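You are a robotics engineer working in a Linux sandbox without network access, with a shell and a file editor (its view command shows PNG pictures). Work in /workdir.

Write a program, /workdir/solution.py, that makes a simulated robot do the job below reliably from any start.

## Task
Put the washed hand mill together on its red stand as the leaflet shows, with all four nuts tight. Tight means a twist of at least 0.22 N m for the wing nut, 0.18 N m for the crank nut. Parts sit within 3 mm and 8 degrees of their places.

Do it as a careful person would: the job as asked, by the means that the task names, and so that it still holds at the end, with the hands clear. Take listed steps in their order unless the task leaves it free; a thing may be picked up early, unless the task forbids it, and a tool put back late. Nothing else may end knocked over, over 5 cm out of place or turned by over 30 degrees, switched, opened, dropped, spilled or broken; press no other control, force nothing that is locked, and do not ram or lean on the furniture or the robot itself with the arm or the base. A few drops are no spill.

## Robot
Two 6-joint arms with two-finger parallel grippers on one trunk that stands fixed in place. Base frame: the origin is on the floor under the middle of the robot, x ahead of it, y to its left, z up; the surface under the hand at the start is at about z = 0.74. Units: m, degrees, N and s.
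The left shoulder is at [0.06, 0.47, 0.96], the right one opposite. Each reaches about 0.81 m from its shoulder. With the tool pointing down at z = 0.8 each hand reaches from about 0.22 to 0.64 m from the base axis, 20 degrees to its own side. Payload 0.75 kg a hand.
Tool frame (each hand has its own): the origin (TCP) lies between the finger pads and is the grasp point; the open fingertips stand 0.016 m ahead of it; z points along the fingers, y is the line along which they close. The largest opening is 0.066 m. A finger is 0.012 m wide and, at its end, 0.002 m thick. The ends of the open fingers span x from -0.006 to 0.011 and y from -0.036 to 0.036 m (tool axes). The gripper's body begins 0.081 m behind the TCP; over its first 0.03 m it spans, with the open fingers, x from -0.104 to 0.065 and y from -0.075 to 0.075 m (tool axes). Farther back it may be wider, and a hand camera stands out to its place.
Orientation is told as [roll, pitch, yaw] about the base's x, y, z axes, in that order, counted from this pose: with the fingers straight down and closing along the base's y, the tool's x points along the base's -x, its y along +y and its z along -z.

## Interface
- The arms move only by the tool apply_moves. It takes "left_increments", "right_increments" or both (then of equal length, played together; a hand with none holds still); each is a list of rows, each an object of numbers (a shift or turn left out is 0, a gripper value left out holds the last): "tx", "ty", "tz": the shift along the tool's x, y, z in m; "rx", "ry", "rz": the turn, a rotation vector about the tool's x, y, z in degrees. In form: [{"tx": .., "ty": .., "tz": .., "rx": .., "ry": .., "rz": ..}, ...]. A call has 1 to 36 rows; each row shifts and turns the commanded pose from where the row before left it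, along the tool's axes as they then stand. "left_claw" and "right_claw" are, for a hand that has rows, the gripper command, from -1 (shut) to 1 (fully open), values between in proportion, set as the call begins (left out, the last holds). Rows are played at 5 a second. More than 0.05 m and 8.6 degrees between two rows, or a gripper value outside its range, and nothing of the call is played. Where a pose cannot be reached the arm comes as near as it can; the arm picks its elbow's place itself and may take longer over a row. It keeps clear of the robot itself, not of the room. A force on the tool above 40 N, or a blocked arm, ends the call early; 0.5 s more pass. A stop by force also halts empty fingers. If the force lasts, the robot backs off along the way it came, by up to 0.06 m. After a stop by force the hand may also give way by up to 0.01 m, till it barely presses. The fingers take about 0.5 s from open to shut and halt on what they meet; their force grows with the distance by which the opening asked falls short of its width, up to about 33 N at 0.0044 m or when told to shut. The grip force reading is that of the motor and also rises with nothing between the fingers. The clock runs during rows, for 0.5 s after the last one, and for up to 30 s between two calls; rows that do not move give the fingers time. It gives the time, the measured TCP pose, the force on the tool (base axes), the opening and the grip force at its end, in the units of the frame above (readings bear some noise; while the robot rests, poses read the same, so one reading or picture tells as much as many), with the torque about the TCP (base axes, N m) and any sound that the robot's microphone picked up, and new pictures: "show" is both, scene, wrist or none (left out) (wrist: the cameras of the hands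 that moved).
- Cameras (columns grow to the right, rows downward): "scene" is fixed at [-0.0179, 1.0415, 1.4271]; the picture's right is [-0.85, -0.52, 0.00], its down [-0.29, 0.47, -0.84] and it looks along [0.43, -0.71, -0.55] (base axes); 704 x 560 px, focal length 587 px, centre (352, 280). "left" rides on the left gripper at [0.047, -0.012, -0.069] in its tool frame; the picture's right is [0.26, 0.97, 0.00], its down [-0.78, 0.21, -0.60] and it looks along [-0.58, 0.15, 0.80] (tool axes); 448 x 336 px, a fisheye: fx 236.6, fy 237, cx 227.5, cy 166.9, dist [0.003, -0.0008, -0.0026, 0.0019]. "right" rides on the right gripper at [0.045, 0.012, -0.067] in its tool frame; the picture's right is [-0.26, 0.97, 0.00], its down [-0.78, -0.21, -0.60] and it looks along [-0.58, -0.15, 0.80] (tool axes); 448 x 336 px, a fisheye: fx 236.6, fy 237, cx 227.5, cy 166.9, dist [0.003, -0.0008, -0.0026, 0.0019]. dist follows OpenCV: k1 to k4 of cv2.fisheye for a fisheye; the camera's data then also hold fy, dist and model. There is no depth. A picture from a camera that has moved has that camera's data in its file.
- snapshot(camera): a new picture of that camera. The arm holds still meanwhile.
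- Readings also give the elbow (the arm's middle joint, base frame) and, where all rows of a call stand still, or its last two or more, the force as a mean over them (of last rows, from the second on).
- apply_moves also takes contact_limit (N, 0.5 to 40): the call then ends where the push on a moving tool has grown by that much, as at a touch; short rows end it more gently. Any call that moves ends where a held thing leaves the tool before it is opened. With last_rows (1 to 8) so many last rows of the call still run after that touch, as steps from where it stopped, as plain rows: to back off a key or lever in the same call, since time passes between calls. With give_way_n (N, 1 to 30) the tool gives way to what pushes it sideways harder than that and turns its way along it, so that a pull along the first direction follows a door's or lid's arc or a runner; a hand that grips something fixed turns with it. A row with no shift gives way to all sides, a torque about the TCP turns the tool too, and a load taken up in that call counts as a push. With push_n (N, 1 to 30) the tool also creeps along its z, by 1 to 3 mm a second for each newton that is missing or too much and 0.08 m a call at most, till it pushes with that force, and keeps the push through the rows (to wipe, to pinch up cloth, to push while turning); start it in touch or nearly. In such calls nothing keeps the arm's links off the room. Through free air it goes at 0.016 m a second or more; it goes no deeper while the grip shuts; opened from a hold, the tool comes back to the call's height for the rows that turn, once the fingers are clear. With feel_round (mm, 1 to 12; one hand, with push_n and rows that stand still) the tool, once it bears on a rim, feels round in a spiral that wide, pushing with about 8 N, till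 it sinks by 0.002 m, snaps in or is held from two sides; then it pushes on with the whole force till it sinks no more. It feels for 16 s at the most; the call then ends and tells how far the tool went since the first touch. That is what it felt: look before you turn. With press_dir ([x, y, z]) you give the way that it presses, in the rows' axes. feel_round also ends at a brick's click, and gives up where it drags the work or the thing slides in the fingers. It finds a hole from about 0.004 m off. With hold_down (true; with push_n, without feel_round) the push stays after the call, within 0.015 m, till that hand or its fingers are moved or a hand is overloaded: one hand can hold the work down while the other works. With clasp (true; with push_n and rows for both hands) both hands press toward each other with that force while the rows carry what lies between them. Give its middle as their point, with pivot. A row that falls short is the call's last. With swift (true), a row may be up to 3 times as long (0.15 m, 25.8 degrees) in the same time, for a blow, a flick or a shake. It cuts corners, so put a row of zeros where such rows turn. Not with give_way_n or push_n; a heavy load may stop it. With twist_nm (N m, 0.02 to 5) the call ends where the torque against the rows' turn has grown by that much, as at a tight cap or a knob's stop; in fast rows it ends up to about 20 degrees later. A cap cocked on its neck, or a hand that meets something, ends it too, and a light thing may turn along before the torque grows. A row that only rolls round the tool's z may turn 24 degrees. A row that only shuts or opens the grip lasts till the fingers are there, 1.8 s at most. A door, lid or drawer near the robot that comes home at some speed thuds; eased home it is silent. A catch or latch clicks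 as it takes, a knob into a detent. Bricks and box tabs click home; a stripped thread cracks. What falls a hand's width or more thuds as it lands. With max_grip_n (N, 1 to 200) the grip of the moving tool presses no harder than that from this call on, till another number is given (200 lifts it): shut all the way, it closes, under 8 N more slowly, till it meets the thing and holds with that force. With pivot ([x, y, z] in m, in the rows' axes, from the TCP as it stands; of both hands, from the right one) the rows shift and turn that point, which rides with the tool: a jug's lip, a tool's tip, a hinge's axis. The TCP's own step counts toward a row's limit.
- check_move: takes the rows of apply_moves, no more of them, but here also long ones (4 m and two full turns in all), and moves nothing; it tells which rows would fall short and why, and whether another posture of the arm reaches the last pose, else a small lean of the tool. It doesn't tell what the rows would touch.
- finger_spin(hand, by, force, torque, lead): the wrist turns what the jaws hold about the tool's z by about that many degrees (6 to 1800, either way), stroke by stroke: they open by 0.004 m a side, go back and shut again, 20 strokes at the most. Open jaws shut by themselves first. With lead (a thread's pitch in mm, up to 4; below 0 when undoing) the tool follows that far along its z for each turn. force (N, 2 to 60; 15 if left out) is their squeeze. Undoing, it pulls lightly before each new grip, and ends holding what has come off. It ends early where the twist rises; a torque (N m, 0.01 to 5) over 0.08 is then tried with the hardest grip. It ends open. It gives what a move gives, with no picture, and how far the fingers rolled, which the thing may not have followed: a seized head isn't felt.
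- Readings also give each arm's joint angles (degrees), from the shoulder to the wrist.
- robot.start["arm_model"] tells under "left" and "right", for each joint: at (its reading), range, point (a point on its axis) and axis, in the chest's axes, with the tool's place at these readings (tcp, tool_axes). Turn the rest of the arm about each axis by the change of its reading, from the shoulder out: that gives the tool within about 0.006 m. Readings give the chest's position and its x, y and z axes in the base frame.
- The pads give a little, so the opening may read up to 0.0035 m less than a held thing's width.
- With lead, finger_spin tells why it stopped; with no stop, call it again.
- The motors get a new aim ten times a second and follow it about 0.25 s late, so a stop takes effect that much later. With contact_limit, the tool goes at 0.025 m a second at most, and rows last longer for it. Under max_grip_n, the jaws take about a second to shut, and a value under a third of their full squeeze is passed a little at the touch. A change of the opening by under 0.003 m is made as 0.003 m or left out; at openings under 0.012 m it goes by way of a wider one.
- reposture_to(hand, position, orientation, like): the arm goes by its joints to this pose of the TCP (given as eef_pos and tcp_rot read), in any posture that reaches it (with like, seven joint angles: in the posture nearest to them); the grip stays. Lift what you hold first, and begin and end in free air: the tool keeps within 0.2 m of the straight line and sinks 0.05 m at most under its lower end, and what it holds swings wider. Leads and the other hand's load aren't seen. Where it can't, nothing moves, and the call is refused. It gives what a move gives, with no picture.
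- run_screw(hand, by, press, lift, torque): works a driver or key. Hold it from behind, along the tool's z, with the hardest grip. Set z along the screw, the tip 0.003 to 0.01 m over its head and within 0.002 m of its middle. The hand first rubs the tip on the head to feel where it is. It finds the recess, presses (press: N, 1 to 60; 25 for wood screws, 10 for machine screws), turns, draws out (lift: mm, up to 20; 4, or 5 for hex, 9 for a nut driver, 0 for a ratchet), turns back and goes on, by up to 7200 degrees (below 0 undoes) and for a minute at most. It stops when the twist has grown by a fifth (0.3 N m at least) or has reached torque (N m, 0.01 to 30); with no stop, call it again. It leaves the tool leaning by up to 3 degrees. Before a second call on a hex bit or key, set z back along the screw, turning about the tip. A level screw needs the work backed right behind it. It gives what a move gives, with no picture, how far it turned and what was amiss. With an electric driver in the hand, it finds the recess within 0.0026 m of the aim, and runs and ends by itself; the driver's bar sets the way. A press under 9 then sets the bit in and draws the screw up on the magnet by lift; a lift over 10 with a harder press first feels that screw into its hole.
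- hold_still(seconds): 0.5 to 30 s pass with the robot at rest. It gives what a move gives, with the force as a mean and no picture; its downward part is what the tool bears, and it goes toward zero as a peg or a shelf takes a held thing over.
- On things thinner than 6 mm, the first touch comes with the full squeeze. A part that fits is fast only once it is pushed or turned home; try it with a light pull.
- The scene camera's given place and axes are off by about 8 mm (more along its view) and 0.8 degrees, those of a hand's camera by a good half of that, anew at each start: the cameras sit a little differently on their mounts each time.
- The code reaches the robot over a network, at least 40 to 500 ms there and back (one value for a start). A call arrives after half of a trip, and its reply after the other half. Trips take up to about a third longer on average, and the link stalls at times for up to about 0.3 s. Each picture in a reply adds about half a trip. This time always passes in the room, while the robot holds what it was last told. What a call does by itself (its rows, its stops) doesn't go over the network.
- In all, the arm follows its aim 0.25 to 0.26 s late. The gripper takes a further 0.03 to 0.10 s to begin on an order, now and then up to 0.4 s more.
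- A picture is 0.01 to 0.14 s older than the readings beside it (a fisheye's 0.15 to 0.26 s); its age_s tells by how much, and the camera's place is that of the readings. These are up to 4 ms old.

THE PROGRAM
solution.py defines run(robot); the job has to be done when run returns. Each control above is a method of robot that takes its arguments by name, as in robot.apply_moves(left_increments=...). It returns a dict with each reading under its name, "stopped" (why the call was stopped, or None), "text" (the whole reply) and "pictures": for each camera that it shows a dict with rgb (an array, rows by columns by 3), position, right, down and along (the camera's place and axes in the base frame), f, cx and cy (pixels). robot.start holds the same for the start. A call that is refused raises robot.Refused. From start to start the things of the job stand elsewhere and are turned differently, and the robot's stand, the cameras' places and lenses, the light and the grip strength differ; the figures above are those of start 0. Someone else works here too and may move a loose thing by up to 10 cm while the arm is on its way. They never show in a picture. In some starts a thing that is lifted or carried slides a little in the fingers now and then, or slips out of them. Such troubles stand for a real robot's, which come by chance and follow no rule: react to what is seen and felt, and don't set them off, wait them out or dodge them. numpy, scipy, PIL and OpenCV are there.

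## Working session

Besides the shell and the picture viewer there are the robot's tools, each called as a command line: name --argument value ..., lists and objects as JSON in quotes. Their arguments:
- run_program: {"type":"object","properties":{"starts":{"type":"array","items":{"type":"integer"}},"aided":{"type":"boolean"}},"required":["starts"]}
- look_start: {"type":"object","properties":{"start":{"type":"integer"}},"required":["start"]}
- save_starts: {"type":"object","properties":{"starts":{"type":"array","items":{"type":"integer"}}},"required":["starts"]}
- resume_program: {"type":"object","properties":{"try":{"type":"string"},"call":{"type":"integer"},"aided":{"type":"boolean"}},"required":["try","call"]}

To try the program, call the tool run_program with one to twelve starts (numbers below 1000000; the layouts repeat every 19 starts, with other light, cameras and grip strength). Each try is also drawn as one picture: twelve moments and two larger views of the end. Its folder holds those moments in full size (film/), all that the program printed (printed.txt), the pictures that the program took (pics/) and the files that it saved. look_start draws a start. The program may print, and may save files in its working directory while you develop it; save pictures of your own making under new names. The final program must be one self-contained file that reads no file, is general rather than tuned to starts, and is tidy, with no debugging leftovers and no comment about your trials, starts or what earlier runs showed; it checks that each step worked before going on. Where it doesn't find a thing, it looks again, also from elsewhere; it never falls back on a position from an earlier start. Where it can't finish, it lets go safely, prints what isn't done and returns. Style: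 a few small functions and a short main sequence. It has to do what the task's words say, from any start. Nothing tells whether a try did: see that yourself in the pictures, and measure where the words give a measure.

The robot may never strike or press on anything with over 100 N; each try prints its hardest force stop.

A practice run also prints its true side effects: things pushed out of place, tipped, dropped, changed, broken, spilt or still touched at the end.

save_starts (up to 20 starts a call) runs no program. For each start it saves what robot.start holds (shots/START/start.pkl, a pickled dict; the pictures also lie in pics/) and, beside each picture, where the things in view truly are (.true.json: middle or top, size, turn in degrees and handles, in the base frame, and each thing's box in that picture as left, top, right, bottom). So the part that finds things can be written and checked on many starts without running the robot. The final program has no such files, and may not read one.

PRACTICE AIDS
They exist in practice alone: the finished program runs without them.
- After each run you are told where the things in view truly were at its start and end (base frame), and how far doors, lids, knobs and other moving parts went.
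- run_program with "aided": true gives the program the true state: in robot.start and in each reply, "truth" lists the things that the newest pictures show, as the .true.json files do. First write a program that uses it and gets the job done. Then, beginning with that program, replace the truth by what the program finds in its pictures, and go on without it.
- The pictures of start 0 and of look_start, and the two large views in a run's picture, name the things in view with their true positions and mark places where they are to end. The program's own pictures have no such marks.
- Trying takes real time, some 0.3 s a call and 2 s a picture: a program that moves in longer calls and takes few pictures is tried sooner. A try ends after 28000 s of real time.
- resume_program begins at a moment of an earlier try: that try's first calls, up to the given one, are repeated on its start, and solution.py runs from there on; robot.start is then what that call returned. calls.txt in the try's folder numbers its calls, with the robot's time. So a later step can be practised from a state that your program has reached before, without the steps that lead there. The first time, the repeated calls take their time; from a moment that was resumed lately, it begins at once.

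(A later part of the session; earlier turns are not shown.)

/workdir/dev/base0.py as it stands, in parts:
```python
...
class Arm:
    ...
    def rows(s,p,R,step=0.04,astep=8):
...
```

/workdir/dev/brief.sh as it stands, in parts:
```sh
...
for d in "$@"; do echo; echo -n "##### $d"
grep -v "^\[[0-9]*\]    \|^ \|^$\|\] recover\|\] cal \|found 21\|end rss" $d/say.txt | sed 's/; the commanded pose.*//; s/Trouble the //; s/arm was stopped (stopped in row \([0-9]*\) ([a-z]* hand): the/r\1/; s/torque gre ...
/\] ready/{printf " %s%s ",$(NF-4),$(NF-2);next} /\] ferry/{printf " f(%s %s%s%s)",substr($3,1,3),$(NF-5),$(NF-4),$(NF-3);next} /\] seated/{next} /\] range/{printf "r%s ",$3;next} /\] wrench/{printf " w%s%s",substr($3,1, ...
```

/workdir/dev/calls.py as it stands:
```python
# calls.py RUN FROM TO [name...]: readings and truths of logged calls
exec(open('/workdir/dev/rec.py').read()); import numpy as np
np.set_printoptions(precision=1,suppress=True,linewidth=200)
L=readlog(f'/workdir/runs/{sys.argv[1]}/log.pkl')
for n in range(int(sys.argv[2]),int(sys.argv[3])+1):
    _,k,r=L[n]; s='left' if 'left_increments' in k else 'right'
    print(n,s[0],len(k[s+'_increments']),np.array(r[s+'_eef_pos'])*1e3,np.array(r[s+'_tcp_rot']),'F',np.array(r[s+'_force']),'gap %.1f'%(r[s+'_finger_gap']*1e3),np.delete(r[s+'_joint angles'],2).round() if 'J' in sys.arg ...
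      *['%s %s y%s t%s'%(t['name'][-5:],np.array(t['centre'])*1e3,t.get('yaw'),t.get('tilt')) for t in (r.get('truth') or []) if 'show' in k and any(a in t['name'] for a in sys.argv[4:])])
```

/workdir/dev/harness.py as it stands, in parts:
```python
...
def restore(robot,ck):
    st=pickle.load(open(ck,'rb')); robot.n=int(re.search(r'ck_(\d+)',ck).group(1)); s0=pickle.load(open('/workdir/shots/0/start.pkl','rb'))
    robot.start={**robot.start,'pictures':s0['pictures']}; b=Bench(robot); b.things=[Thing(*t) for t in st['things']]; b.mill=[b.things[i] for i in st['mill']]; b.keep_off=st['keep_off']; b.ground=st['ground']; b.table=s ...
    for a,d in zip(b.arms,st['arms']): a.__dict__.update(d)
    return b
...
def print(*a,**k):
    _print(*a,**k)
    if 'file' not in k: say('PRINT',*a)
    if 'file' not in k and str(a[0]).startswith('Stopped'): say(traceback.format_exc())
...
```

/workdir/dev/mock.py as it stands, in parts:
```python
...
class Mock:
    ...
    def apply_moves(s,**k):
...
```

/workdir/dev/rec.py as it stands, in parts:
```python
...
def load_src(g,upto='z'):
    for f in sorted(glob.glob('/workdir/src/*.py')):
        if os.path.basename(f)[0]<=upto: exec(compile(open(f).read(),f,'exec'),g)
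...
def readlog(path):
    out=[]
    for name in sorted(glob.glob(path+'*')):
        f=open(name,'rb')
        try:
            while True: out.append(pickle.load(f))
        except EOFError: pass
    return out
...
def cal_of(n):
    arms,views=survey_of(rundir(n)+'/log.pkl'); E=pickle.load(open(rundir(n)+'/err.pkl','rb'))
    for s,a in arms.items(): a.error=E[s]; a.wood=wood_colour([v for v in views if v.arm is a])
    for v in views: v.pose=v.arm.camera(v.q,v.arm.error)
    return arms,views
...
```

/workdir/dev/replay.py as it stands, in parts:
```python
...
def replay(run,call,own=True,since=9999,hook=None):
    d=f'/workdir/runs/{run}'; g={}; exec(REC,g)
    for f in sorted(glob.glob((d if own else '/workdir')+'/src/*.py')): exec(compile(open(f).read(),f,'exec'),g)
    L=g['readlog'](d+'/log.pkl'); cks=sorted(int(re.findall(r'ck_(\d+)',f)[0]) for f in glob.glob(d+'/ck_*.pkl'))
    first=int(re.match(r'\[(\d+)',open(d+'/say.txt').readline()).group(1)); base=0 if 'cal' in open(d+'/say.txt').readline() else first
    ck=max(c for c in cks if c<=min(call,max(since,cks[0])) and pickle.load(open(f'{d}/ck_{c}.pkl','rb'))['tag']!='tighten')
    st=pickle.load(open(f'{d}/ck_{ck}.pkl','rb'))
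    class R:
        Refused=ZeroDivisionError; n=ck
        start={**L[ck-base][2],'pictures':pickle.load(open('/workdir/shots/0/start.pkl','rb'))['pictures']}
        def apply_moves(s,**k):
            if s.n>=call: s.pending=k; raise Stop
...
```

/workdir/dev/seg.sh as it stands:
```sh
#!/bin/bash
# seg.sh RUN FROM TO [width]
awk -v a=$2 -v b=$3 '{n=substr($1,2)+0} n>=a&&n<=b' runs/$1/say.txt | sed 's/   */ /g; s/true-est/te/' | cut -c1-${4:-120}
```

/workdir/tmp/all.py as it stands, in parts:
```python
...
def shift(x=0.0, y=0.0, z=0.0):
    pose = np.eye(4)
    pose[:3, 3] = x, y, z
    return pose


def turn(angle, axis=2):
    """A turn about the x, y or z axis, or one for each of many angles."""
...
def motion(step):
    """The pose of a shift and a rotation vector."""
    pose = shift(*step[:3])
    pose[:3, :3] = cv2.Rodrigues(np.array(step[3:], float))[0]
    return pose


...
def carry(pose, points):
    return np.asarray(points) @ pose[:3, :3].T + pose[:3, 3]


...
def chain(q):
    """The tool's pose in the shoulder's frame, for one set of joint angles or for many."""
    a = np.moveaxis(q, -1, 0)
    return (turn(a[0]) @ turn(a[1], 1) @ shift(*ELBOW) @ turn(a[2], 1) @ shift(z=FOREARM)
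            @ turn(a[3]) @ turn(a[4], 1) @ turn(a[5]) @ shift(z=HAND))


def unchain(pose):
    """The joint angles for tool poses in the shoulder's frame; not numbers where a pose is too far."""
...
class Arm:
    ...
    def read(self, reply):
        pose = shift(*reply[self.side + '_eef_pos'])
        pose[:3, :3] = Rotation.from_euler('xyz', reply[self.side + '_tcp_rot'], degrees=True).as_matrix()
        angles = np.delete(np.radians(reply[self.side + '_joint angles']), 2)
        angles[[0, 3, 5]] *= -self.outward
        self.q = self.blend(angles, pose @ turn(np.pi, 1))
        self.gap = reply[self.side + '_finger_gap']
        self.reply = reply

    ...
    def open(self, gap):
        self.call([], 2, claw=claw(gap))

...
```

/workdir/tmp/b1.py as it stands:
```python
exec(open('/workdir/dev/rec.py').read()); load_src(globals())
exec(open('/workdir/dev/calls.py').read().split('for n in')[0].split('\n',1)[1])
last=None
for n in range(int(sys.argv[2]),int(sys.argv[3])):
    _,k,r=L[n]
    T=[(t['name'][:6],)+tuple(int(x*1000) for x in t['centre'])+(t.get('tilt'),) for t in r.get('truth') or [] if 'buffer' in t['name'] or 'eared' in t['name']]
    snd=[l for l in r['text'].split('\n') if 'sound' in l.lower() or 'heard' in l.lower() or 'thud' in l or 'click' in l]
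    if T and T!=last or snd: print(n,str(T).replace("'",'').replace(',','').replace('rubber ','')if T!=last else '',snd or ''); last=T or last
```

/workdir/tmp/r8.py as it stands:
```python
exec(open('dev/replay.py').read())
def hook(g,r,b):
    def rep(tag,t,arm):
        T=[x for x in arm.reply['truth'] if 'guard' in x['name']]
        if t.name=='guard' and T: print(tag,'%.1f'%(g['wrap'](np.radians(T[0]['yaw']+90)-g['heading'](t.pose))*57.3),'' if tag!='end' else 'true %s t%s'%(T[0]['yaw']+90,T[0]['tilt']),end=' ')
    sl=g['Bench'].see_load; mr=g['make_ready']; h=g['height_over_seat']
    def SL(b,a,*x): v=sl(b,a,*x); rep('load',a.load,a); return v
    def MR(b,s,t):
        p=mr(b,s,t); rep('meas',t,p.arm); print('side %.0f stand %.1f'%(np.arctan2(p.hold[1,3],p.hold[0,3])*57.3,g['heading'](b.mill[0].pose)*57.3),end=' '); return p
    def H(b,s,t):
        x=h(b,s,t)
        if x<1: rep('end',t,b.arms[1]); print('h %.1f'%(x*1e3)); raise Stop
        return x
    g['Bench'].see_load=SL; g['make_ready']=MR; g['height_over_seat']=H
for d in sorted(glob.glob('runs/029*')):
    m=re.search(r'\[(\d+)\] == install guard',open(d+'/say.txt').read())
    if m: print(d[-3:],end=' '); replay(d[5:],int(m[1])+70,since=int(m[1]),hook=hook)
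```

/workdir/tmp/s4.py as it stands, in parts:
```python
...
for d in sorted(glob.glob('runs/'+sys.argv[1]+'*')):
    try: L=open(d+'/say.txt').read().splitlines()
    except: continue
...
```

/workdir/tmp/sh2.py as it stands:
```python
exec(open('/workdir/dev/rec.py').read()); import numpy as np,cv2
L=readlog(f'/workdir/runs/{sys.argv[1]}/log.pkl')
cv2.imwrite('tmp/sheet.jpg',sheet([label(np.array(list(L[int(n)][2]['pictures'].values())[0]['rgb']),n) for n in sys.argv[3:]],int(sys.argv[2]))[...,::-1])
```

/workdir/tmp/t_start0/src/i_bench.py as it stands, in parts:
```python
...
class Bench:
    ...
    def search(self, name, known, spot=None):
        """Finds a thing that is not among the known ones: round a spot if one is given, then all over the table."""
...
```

```bash
cd /workdir && python3 tmp/b1.py 029_start186 455 600 | grep heard | cut -c1-150; cat > tmp/b2.py <<'EOF'
exec(open('/workdir/dev/rec.py').read()); load_src(globals())
import glob,re
np.set_printoptions(precision=0,suppress=True)
for d in sorted(glob.glob('runs/029*')+glob.glob('runs/030*')):
    S=open(d+'/say.txt').read().splitlines(); ev=[]; w=''
    for i,l in enumerate(S):
        if '] wrench' in l: w=l.split('wrench')[1]
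        if '] nut ' in l: h=float(l.split()[2])
        if '!! call' in l and 'torque grew' in l and 104.5<h<115: ev.append((int(l[1:l.index(']')]),w,h))
    if not ev: continue
    L=readlog(d+'/log.pkl')
    for n,w,h in ev:
        r=L[n][2]; s=w.split()[0]; P=shift(*r[s+'_eef_pos']); P[:3,:3]=Rotation.from_euler('xyz',r[s+'_tcp_rot'],degrees=True).as_matrix(); P=P@turn(np.pi,1)
        st=pickle.load(open(max((f for f in glob.glob(d+'/ck_*.pkl') if int(re.search(r'ck_(\d+)',f)[1])<n),key=lambda f:int(re.search(r'ck_(\d+)',f)[1])),'rb'))
        e=st['arms'][s=='left']['error']; B=shift(0.06,0.47 if s=='left' else -0.47,0.96); T=B@motion(np.r_[e[12:],0])@chain(unchain(inv(B)@P)+e[:6])
        top=carry(inv(T)@st['things'][0][1],np.array([0,0,0.197]))/MM
        print(d[5:],n,w,h,top,'r %.0f az %.0f'%(norm(top[:2]),np.arctan2(top[1],top[0])/DEG))
    del L
EOF
python3 tmp/b2.py
```

```text
471 [(three- 520 210 836 1) (-291 568 111 95) (460 279 853 38) (582 210 837 1)] ['heard: thud, thud, thud']
472 [(three- 520 210 836 1) (-1230 605 11 90) (460 279 853 38) (582 210 837 1)] ['heard: thud']
029_start186 480  left tilt 3 108.5 [-17. -74. -72.] r 76 az -103
030_start196 531  left tilt 3 108.7 [-14. -76. -71.] r 77 az -101
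030_start196 570  left tilt 3 105.4 [-21. -73. -74.] r 76 az -106
030_start201 693  left tilt 0 105.8 [-72.  39. -71.] r 82 az 152
030_start201 710  left tilt 0 104.9 [-49. -65. -69.] r 81 az -127
030_start201 833  left tilt 0 107.5 [ 61.  56. -70.] r 83 az 43
030_start201 856  left tilt 0 107.7 [-68.  46. -68.] r 82 az 146
030_start201 871  left tilt 0 107.1 [-46.  69. -70.] r 83 az 124
030_start201 887  left tilt 0 107.0 [-17.  81. -69.] r 83 az 102
030_start201 902  left tilt 0 106.5 [ 12.  83. -70.] r 84 az 82
030_start201 918  left tilt 0 106.6 [ 35.  75. -71.] r 83 az 65
030_start201 934  left tilt 0 106.5 [ 55.  63. -67.] r 84 az 49
030_start201 948  left tilt 0 106.2 [ 64.  54. -70.] r 84 az 40
```

```bash
cd /workdir && grep "thing guard" runs/030_start201/say.txt; bash dev/seg.sh 030_start201 231 255 150 | grep -v "glide settle\|glide take\|see_mill"; python3 tmp/sh2.py 030_start201 3 232 233 255 >/dev/null; bash dev/seg.sh 030_start204 111 139 150 | grep -v "glide settle\|glide take\|see_mill"
```

```text
[39]    thing guard (353,601,20 l0)
[231] seated 1.1 auger [1.4 1.1] sup 0.63 te [1.5 1.8 -0.5] tilt 0 z 114
[231] == install guard 
[233] fit measure guard 2 sup 0.59 [0.0 -0.1 0.0 -0.0 -0.0 0.3]
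[233] ready guard (353,602,20 l0) L1.8 g0 t16/16 slide 12
[235] fit take guard 1 sup 0.59 [0.0 0.8 -0.2 0.0 0.1 0.4]
[239] shut 2.6 of 4.0 True
[240] load guard sup 0.49/0.49 [-0.0 1.1 0.5 -0.4 0.0 1.1] gap 2.6 te [5.8 1.4 0.7] tilt 0 z 20
[241] glide withdraw [0.0 0.0 30.0] miss [-0.8 -0.7 -2.2] 0.2deg F [-0.2 0.7 -2.9]
[242] load guard sup 0.56/0.56 [0.0 0.1 0.2 -0.0 0.0 0.0] gap 2.6 te [6.0 1.4 0.2] tilt 0 z 47
[246] glide lower [-1.4 1.5 -142.7] miss [0.6 -0.9 1.5] 0.2deg F [0.4 0.2 -0.2]
[246] peck
[247] load guard sup 0.53/0.54 [-0.2 0.0 0.3 -0.2 0.2 -0.4] gap 2.7 te [-4.1 2.6 -0.1] tilt 1 z 86
[248] glide lower [-0.4 0.1 -3.8] miss [0.1 0.3 -0.2] 0.2deg F [0.0 -0.4 -0.5]
[249] glide lower [-0.1 -0.3 -6.8] miss [0.3 -0.3 3.1] 0.4deg F [2.5 -0.5 1.8]
[250] glide lower [-0.3 0.3 -5.6] miss [-1.3 -0.1 -0.3] 0.2deg F [-3.0 0.1 1.7]
[251] glide put_on [1.4 0.1 2.3] miss [-1.0 -0.9 0.9] 0.2deg F [-0.8 0.1 -1.3]
[253] glide withdraw [0.0 0.0 150.0] miss [0.1 -0.4 0.2] 0.3deg F [-4.1 1.1 -0.5]
[255] seated 3.3 guard [2.4 3.3] sup 0.63 te [-3.7 1.7 0.7] tilt 3 z 67
[255] == install spacer 0
[111] seated 0.3 shaft [0.6 0.3] sup 0.59 te [1.5 -4.8 -0.6] tilt 0 z 115
[111] == install sweeper 
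[113] fit measure sweeper 2 sup 0.64 [-0.0 0.0 0.0 0.0 -0.0 0.0]
[113] ready sweeper (623,113,13 l0) L4.2 g0 t24/24 slide 32
[115] fit take sweeper 1 sup 0.48 [0.2 0.5 -0.1 0.0 -0.1 0.2]
[120] shut 31.0 of 32.0 True
[121] load sweeper sup 0.49/0.52 [-0.6 0.9 0.7 -0.0 -0.3 0.1] gap 31.0 te [6.1 -11.0 -0.3] tilt 0 z 11
[122] glide withdraw [0.0 0.0 30.0] miss [-1.1 -0.4 -3.7] 0.5deg F [1.7 -0.9 -2.9]
[123] glide withdraw [1.1 0.4 3.7] miss [-0.5 -0.1 -0.7] 0.1deg F [5.5 -3.4 -1.6]
[124] load sweeper sup 0.57/0.61 [-0.1 0.0 0.4 -0.0 -0.6 0.2] gap 31.0 te [6.2 -10.9 1.1] tilt 0 z 41
[126] glide lower [1.6 0.9 -5.7] miss [-0.1 2.0 0.0] 0.1deg F [-1.5 -0.1 -0.6]
[126] peck
[127] load sweeper sup 0.54/0.57 [0.0 -0.1 -0.1 0.0 -0.0 0.0] gap 31.0 te [-16.9 -13.4 0.5] tilt 1 z 203
[127] fit look_down shaft 1 sup 0.43 [-0.1 -0.1 0.0 -0.0 0.0 -0.5]
[128] glide lower [0.1 -2.2 -2.5] miss [-0.1 2.0 2.5] 0.3deg F [-1.6 1.8 -1.3]
[129] glide lower [0.1 -2.0 -9.5] miss [0.3 1.2 2.8] 0.4deg F [0.8 -0.6 0.0]
[130] glide lower [-0.3 -1.2 -5.3] miss [0.1 1.0 1.8] 0.2deg F [0.5 -0.4 -0.2]
[131] glide lower [-0.1 -1.0 -13.8] miss [0.5 0.7 2.6] 0.2deg F [-0.4 -0.4 -0.4]
[131] peck
[132] load sweeper sup 0.59/0.62 [0.0 0.0 0.0 0.0 0.0 -0.0] gap 31.0 te [-17.5 -14.0 -0.1] tilt 1 z 181
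[132] fit look_down shaft 1 sup 0.51 [-0.5 -0.5 0.0 0.0 -0.0 -1.2]
[133] glide lower [-1.0 -0.0 -5.1] miss [0.5 0.8 1.8] 0.2deg F [0.0 0.3 0.5]
[134] glide lower [-0.5 -0.8 -8.8] miss [0.2 0.6 0.7] 0.2deg F [0.3 -0.9 0.6]
[135] glide put_on [-0.2 -0.6 -73.7] miss [1.1 -0.4 0.7] 0.3deg F [-0.1 -0.1 1.2]
[137] glide withdraw [0.0 0.0 111.0] miss [1.1 0.0 -0.2] 0.4deg F [0.9 -0.1 -1.2]
[139] HEIGHT inf sweeper [0.2 133.2] sup 0.25 te [-10.5 -76.6 -147.7] tilt 114 z 49
```

View /workdir/tmp/sheet.jpg

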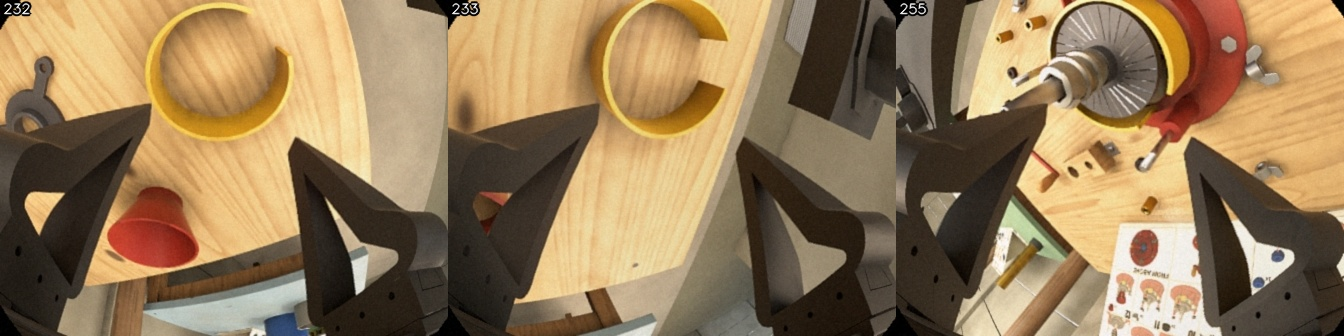

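```bash
cd /workdir && python3 tmp/b1.py 030_start204 130 142 | grep heard | sed 's/\[(.*)\]//' | cut -c1-150; python3 dev/calls.py 030_start204 132 139 sweeper shaft | sed 's/   */ /g' | cut -c1-190;  python3 tmp/sh2.py 030_start204 4 127 132 138 139 >/dev/null; n=$(grep -o "^\[[0-9]*\] == install guard" runs/030_start205/say.txt | tr -dc 0-9); python3 dev/calls.py 030_start205 $((n+7)) $((n+25)) guard | sed 's/   */ /g' | cut -c1-150; sed -i 's/runs.029\*/runs\/030*/' tmp/r8.py; OMP_NUM_THREADS=1 timeout 500 python3 tmp/r8.py 2>&1 | cut -c1-200
```

```text
132 l 1 [448.4 160. 943.2] [ -1.7 -25. -54.6] F [ 0.4 -0.2 -0.2] gap 31.0 shaft [450. 160. 855.] y-151.0 t0 eeper [443. 151. 921.] y-31.0 t1
133 l 5 [447.9 161.2 939.8] [ -1.9 -25.1 -55.9] F [0. 0.3 0.5] gap 31.0 
134 l 6 [447.9 160.9 931.7] [ -1.9 -25.1 -55.7] F [ 0.3 -0.9 0.6] gap 31.0 
135 l 18 [448.7 160.4 858.7] [ -1.9 -25. -55.5] F [-0.1 -0.1 1.2] gap 31.0 
136 l 2 [447.9 158.9 858. ] [ -1.5 -25. -55.8] F [ 1.1 -0.3 0.6] gap 38.1 
137 l 14 [448.2 158.2 968.8] [ -1.4 -25.2 -55.8] F [ 0.9 -0.1 -1.2] gap 38.1 
138 l 17 [421.9 121.2 910.8] [ 5.7 16.2 -116.1] F [ 0.6 -0.4 1.1] gap 65.9 shaft [444. 54. 776.] y167.0 t114 eeper [447. 86. 789.] y58.0 t114
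139 l 20 [489.1 197.6 900.9] [-26.6 -18. -66.6] F [0.8 0. 0.9] gap 65.9 shaft [444. 54. 776.] y167.0 t114 eeper [447. 86. 789.] y58.0 t114
205 l 3 [534.5 627.2 787.9] [-0.9 17.1 24.8] F [-4.1 -1.1 1. ] gap 22.2 
206 l 3 [534.9 627.3 787.7] [-0.9 17. 24.8] F [-1.7 -0.9 0.9] gap 2.3 
207 l 1 [534.9 627.4 787.7] [-0.9 17. 24.8] F [-1.8 -0.4 1.2] gap 2.3 ring [506. 675. 760.] y174.0 t0
208 l 9 [534.7 627.4 815.8] [-0.9 17.1 24.7] F [-1.6 0. -3.3] gap 2.3 
209 l 1 [534.7 627.4 815.8] [-0.9 17.1 24.7] F [-0.2 0.9 -2.7] gap 2.3 ring [505. 675. 788.] y174.0 t1
210 l 34 [550.3 243. 993.1] [ 1.6 15.5 121. ] F [ 6.1 -2.5 -1.1] gap 2.3 
211 l 36 [547.9 245. 913.7] [ 1.5 15.5 121.4] F [ 0.5 -0.1 0.2] gap 2.3 
212 l 27 [546.1 246.3 855.4] [ 1.3 15.4 121.6] F [0.9 0.1 0.2] gap 2.3 
213 l 1 [546.1 246.3 855.4] [ 1.3 15.4 121.6] F [ 1.1 -0.4 -0.1] gap 2.3 ring [503. 211. 828.] y-90.0 t1
214 l 5 [546.4 244.3 851.2] [ 1.5 15.3 122.3] F [-3.3 1.2 -1.7] gap 2.3 
215 l 6 [544.6 245.4 844.6] [ 1.4 15.2 122. ] F [ 1. -0.1 -0.7] gap 2.3 
216 l 3 [544.7 245.2 843. ] [ 1.6 15.1 121.9] F [-3.2 0.8 -0.7] gap 2.3 
217 l 2 [544.7 245.2 843. ] [ 1.7 15.1 122.3] F [-2.6 1.5 0.8] gap 13.7 
218 l 18 [543.9 242.3 995.4] [ 1.8 15.2 122.3] F [-0.2 -0.1 -0.9] gap 13.7 
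219 l 9 [494.1 254.3 917. ] [ 5.9 17.1 121.8] F [ 0.1 -0.4 0.9] gap 65.5 ring [503. 211. 804.] y-86.0 t0
220 l 22 [483.7 157. 912.5] [ 17.9 -26.5 25.8] F [ 1.1 -1.3 -0.2] gap 65.5 ring [503. 211. 804.] y-86.0 t0
221 l 20 [660. 213.4 849. ] [-12.9 -28.4 1.8] F [ 0.8 -0.3 1.3] gap 65.5 ring [503. 211. 804.] y-86.0 t0
222 l 26 [679.2 251.9 813.3] [ 22.1 41.8 142.3] F [1.1 0. 0.2] gap 65.5 ring [503. 211. 804.] y-86.0 t0
223 l 9 [700.5 191.3 791.7] [ 1.2 41.8 140.5] F [ 0.3 -1.6 2. ] gap 35.5 
190 meas -1.2  side 141 stand 0.3 load -1.2  load -0.5  load -0.1  end -0.4 true 0.0 t0 h 0.2
191 meas 0.1  side -21 stand 0.5 load -1.6  load -0.2  load -0.6  end -0.1 true -1.0 t0 h 0.3
194 meas 0.8  side 141 stand -0.2 load 0.6  load 0.7  load 0.7  end 0.0 true 1.0 t0 h 0.2
196 meas -0.4  side 141 stand 0.3 load -0.3  load -0.2  load 0.0  end -0.4 true 0.0 t0 h 0.4
197 meas -0.0  side 141 stand -0.3 load 0.5  load 0.3  load 0.3  end 0.3 true -2.0 t0 h 0.4
199 meas 0.1  side 83 stand -0.2 load -1.0  load -1.1  load -1.4  end 0.3 true -1.0 t0 h 0.6
201 meas -159.3  side -21 stand 0.2 load -159.5  load -159.4  load -159.4  end -165.1 true 196.0 t3 h 3.3
202 meas 0.2  side 99 stand 0.1 load -0.2  load -0.3  load -0.5  end -0.0 true 0.0 t0 h 0.4
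205 meas 0.3  side 36 stand -0.3 load 0.3  load 0.3  load 0.6  end 6.1 true 4.0 t0 h 0.7
206 meas -0.1  side 99 stand -0.1 load -0.1  load -0.1  load 0.3  end -0.2 true 0.0 t0 h 0.7
208 meas 0.3  side 84 stand -0.2 load 0.4  load 0.1  load -0.1  end 0.4 true -1.0 t0 h 0.5
```

View /workdir/tmp/sheet.jpg

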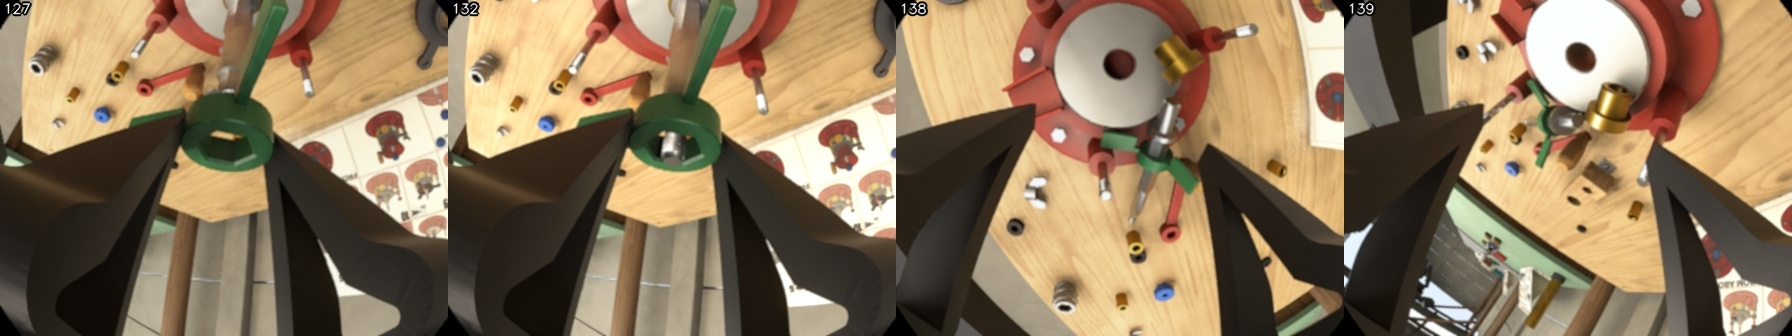

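```bash
cd /workdir && sed -n 135,140p runs/030_start204/calls.txt | cut -c1-100; cat > solution.py <<'EOF'
exec(open('/workdir/dev/rec.py').read())
import numpy as np
def run(robot):
    L=readlog('/workdir/runs/030_start204/log.pkl')
    for n,size in ((136,2),(137,2),(138,3)):
        k=dict(L[n][1]); rows=k.pop('left_increments'); k['show']='wrist'
        for i in range(0,len(rows),size):
            r=robot.apply_moves(left_increments=rows[i:i+size],**k)
            print(n,i,np.round(np.array(r['left_eef_pos'])*1e3,1),r['left_force'],[(t['name'][-5:],[int(1e3*x) for x in t['centre']],t.get('tilt')) for t in r['truth'] if t['name'][-5:] in('shaft','eeper',' bush')])
EOF
```

```text
135 406.5 s apply_moves
136 407.9 s apply_moves
137 411.6 s apply_moves
138 415.9 s apply_moves
139 421.0 s apply_moves
140 425.7 s apply_moves
```

resume_program --try "030_start204" --call 135 --aided true

```text
start 204: the program ran to its end; ended at 427 s after 14 calls; force stops 0; side effects: none; picture: runs/031_start204/film.png
truly, at the start (base frame, m): flanged bush middle [0.612, -0.146, 0.754], turned -160.0 degrees; mill shaft middle [0.54, -0.023, 0.825], turned -90.0 degrees; meal sweeper middle [0.626, 0.095, 0.751], turned 10.0 degrees; round grinding plate middle [0.335, 0.346, 0.749], turned -51.0 degrees; feed auger middle [0.283, -0.092, 0.76], turned 27.0 degrees; guard ring middle [0.357, 0.538, 0.76], turned 169.0 degrees; three-eared grinding plate middle [0.586, 0.345, 0.749], turned 107.0 degrees; brass spacer middle [0.618, -0.016, 0.753], turned -177.0 degrees; rubber buffer middle [0.402, -0.069, 0.744], turned -71.0 degrees; brass spacer middle [0.352, -0.146, 0.753], turned -149.0 degrees; rubber buffer middle [0.275, 0.033,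 0.744], turned -1.0 degrees; brass spacer middle [0.345, -0.032, 0.753], turned -55.0 degrees; rubber buffer middle [0.61, -0.213, 0.744], turned -136.0 degrees; mill hopper middle [0.56, 0.662, 0.775], turned -132.0 degrees; mill crank middle [0.471, -0.006, 0.77], turned 65.0 degrees; wing nut middle [0.275, 0.122, 0.749], turned -6.0 degrees
truly, at the end (base frame, m): flanged bush middle [0.491, 0.152, 0.804], turned -152.0 degrees; mill shaft middle [0.444, 0.054, 0.776], turned 167.0 degrees; meal sweeper middle [0.447, 0.086, 0.789], turned 58.0 degrees; round grinding plate middle [0.335, 0.346, 0.749], turned -51.0 degrees; feed auger middle [0.283, -0.092, 0.76], turned 27.0 degrees; guard ring middle [0.357, 0.538, 0.76], turned 169.0 degrees; three-eared grinding plate middle [0.586, 0.345, 0.749], turned 107.0 degrees; brass spacer middle [0.618, -0.016, 0.753], turned -177.0 degrees; rubber buffer middle [0.402, -0.069, 0.744], turned -71.0 degrees; brass spacer middle [0.352, -0.146, 0.753], turned -149.0 degrees; rubber buffer middle [0.275, 0.033, 0.744], turned -1.0 degrees; brass spacer middle [0.406, -0.036, 0.753], turned -55.0 degrees; rubber buffer middle [0.61, -0.213, 0.744], turned -136.0 degrees; mill hopper middle [0.56, 0.662, 0.775], turned -132.0 degrees; mill crank middle [0.471, -0.006, 0.77], turned 65.0 degrees; wing nut middle [0.275, 0.122, 0.749], turned -6.0 degrees
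136 0 [448.  159.  858.2] [0.7, -0.4, 1.1] [(' bush', [481, 151, 805], 76), ('shaft', [444, 54, 776], 114), ('eeper', [447, 86, 789], 116)]
137 0 [449.5 157.8 867. ] [-0.5, 0.1, -2.8] [(' bush', [491, 152, 804], 74), ('shaft', [444, 54, 776], 114), ('eeper', [447, 86, 789], 114)]
137 2 [448.8 158.3 885.4] [0.4, 0.3, -2.3] [(' bush', [491, 152, 804], 74), ('shaft', [444, 54, 776], 114), ('eeper', [447, 86, 789], 114)]
137 4 [448.3 158.3 904.1] [0.5, 0.9, -2.2] [(' bush', [491, 152, 804], 74), ('shaft', [444, 54, 776], 114), ('eeper', [447, 86, 789], 114)]
137 6 [447.6 159.3 922.4] [1.0, -0.3, -2.4] [(' bush', [491, 152, 804], 74), ('shaft', [444, 54, 776], 114), ('eeper', [447, 86, 789], 114)]
137 8 [447.7 158.9 941. ] [0.0, 0.4, -1.2] [(' bush', [491, 152, 804], 74), ('shaft', [444, 54, 776], 114), ('eeper', [447, 86, 789], 114)]
137 10 [448.2 158.6 960.7] [0.6, 0.9, -1.7] [(' bush', [491, 152, 804], 74), ('shaft', [444, 54, 776], 114), ('eeper', [447, 86, 789], 114)]
137 12 [447.7 158.5 969.7] [0.7, -0.2, -2.0] [(' bush', [491, 152, 804], 74), ('shaft', [444, 54, 776], 114), ('eeper', [447, 86, 789], 114)]
138 0 [440.9 146.5 962.1] [-2.9, 0.9, -1.1] [(' bush', [491, 152, 804], 74), ('shaft', [444, 54, 776], 114), ('eeper', [447, 86, 789], 114)]
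138 3 [430.5 135.  951.3] [-2.3, 2.3, -1.0] [(' bush', [491, 152, 804], 74), ('shaft', [444, 54, 776], 114), ('eeper', [447, 86, 789], 114)]
138 6 [424.6 127.4 948.1] [-2.8, 3.3, -0.4] [(' bush', [491, 152, 804], 74), ('shaft', [444, 54, 776], 114), ('eeper', [447, 86, 789], 114)]
138 9 [420.8 123.5 946. ] [-2.3, 3.1, -0.5] [(' bush', [491, 152, 804], 74), ('shaft', [444, 54, 776], 114), ('eeper', [447, 86, 789], 114)]
138 12 [421.5 121.3 910.6] [-0.1, -0.5, 1.0] [(' bush', [491, 152, 804], 74), ('shaft', [444, 54, 776], 114), ('eeper', [447, 86, 789], 114)]
138 15 [421.5 121.3 910.6] [0.0, -1.2, 1.6] [(' bush', [491, 152, 804], 74), ('shaft', [444, 54, 776], 114), ('eeper', [447, 86, 789], 114)]
```

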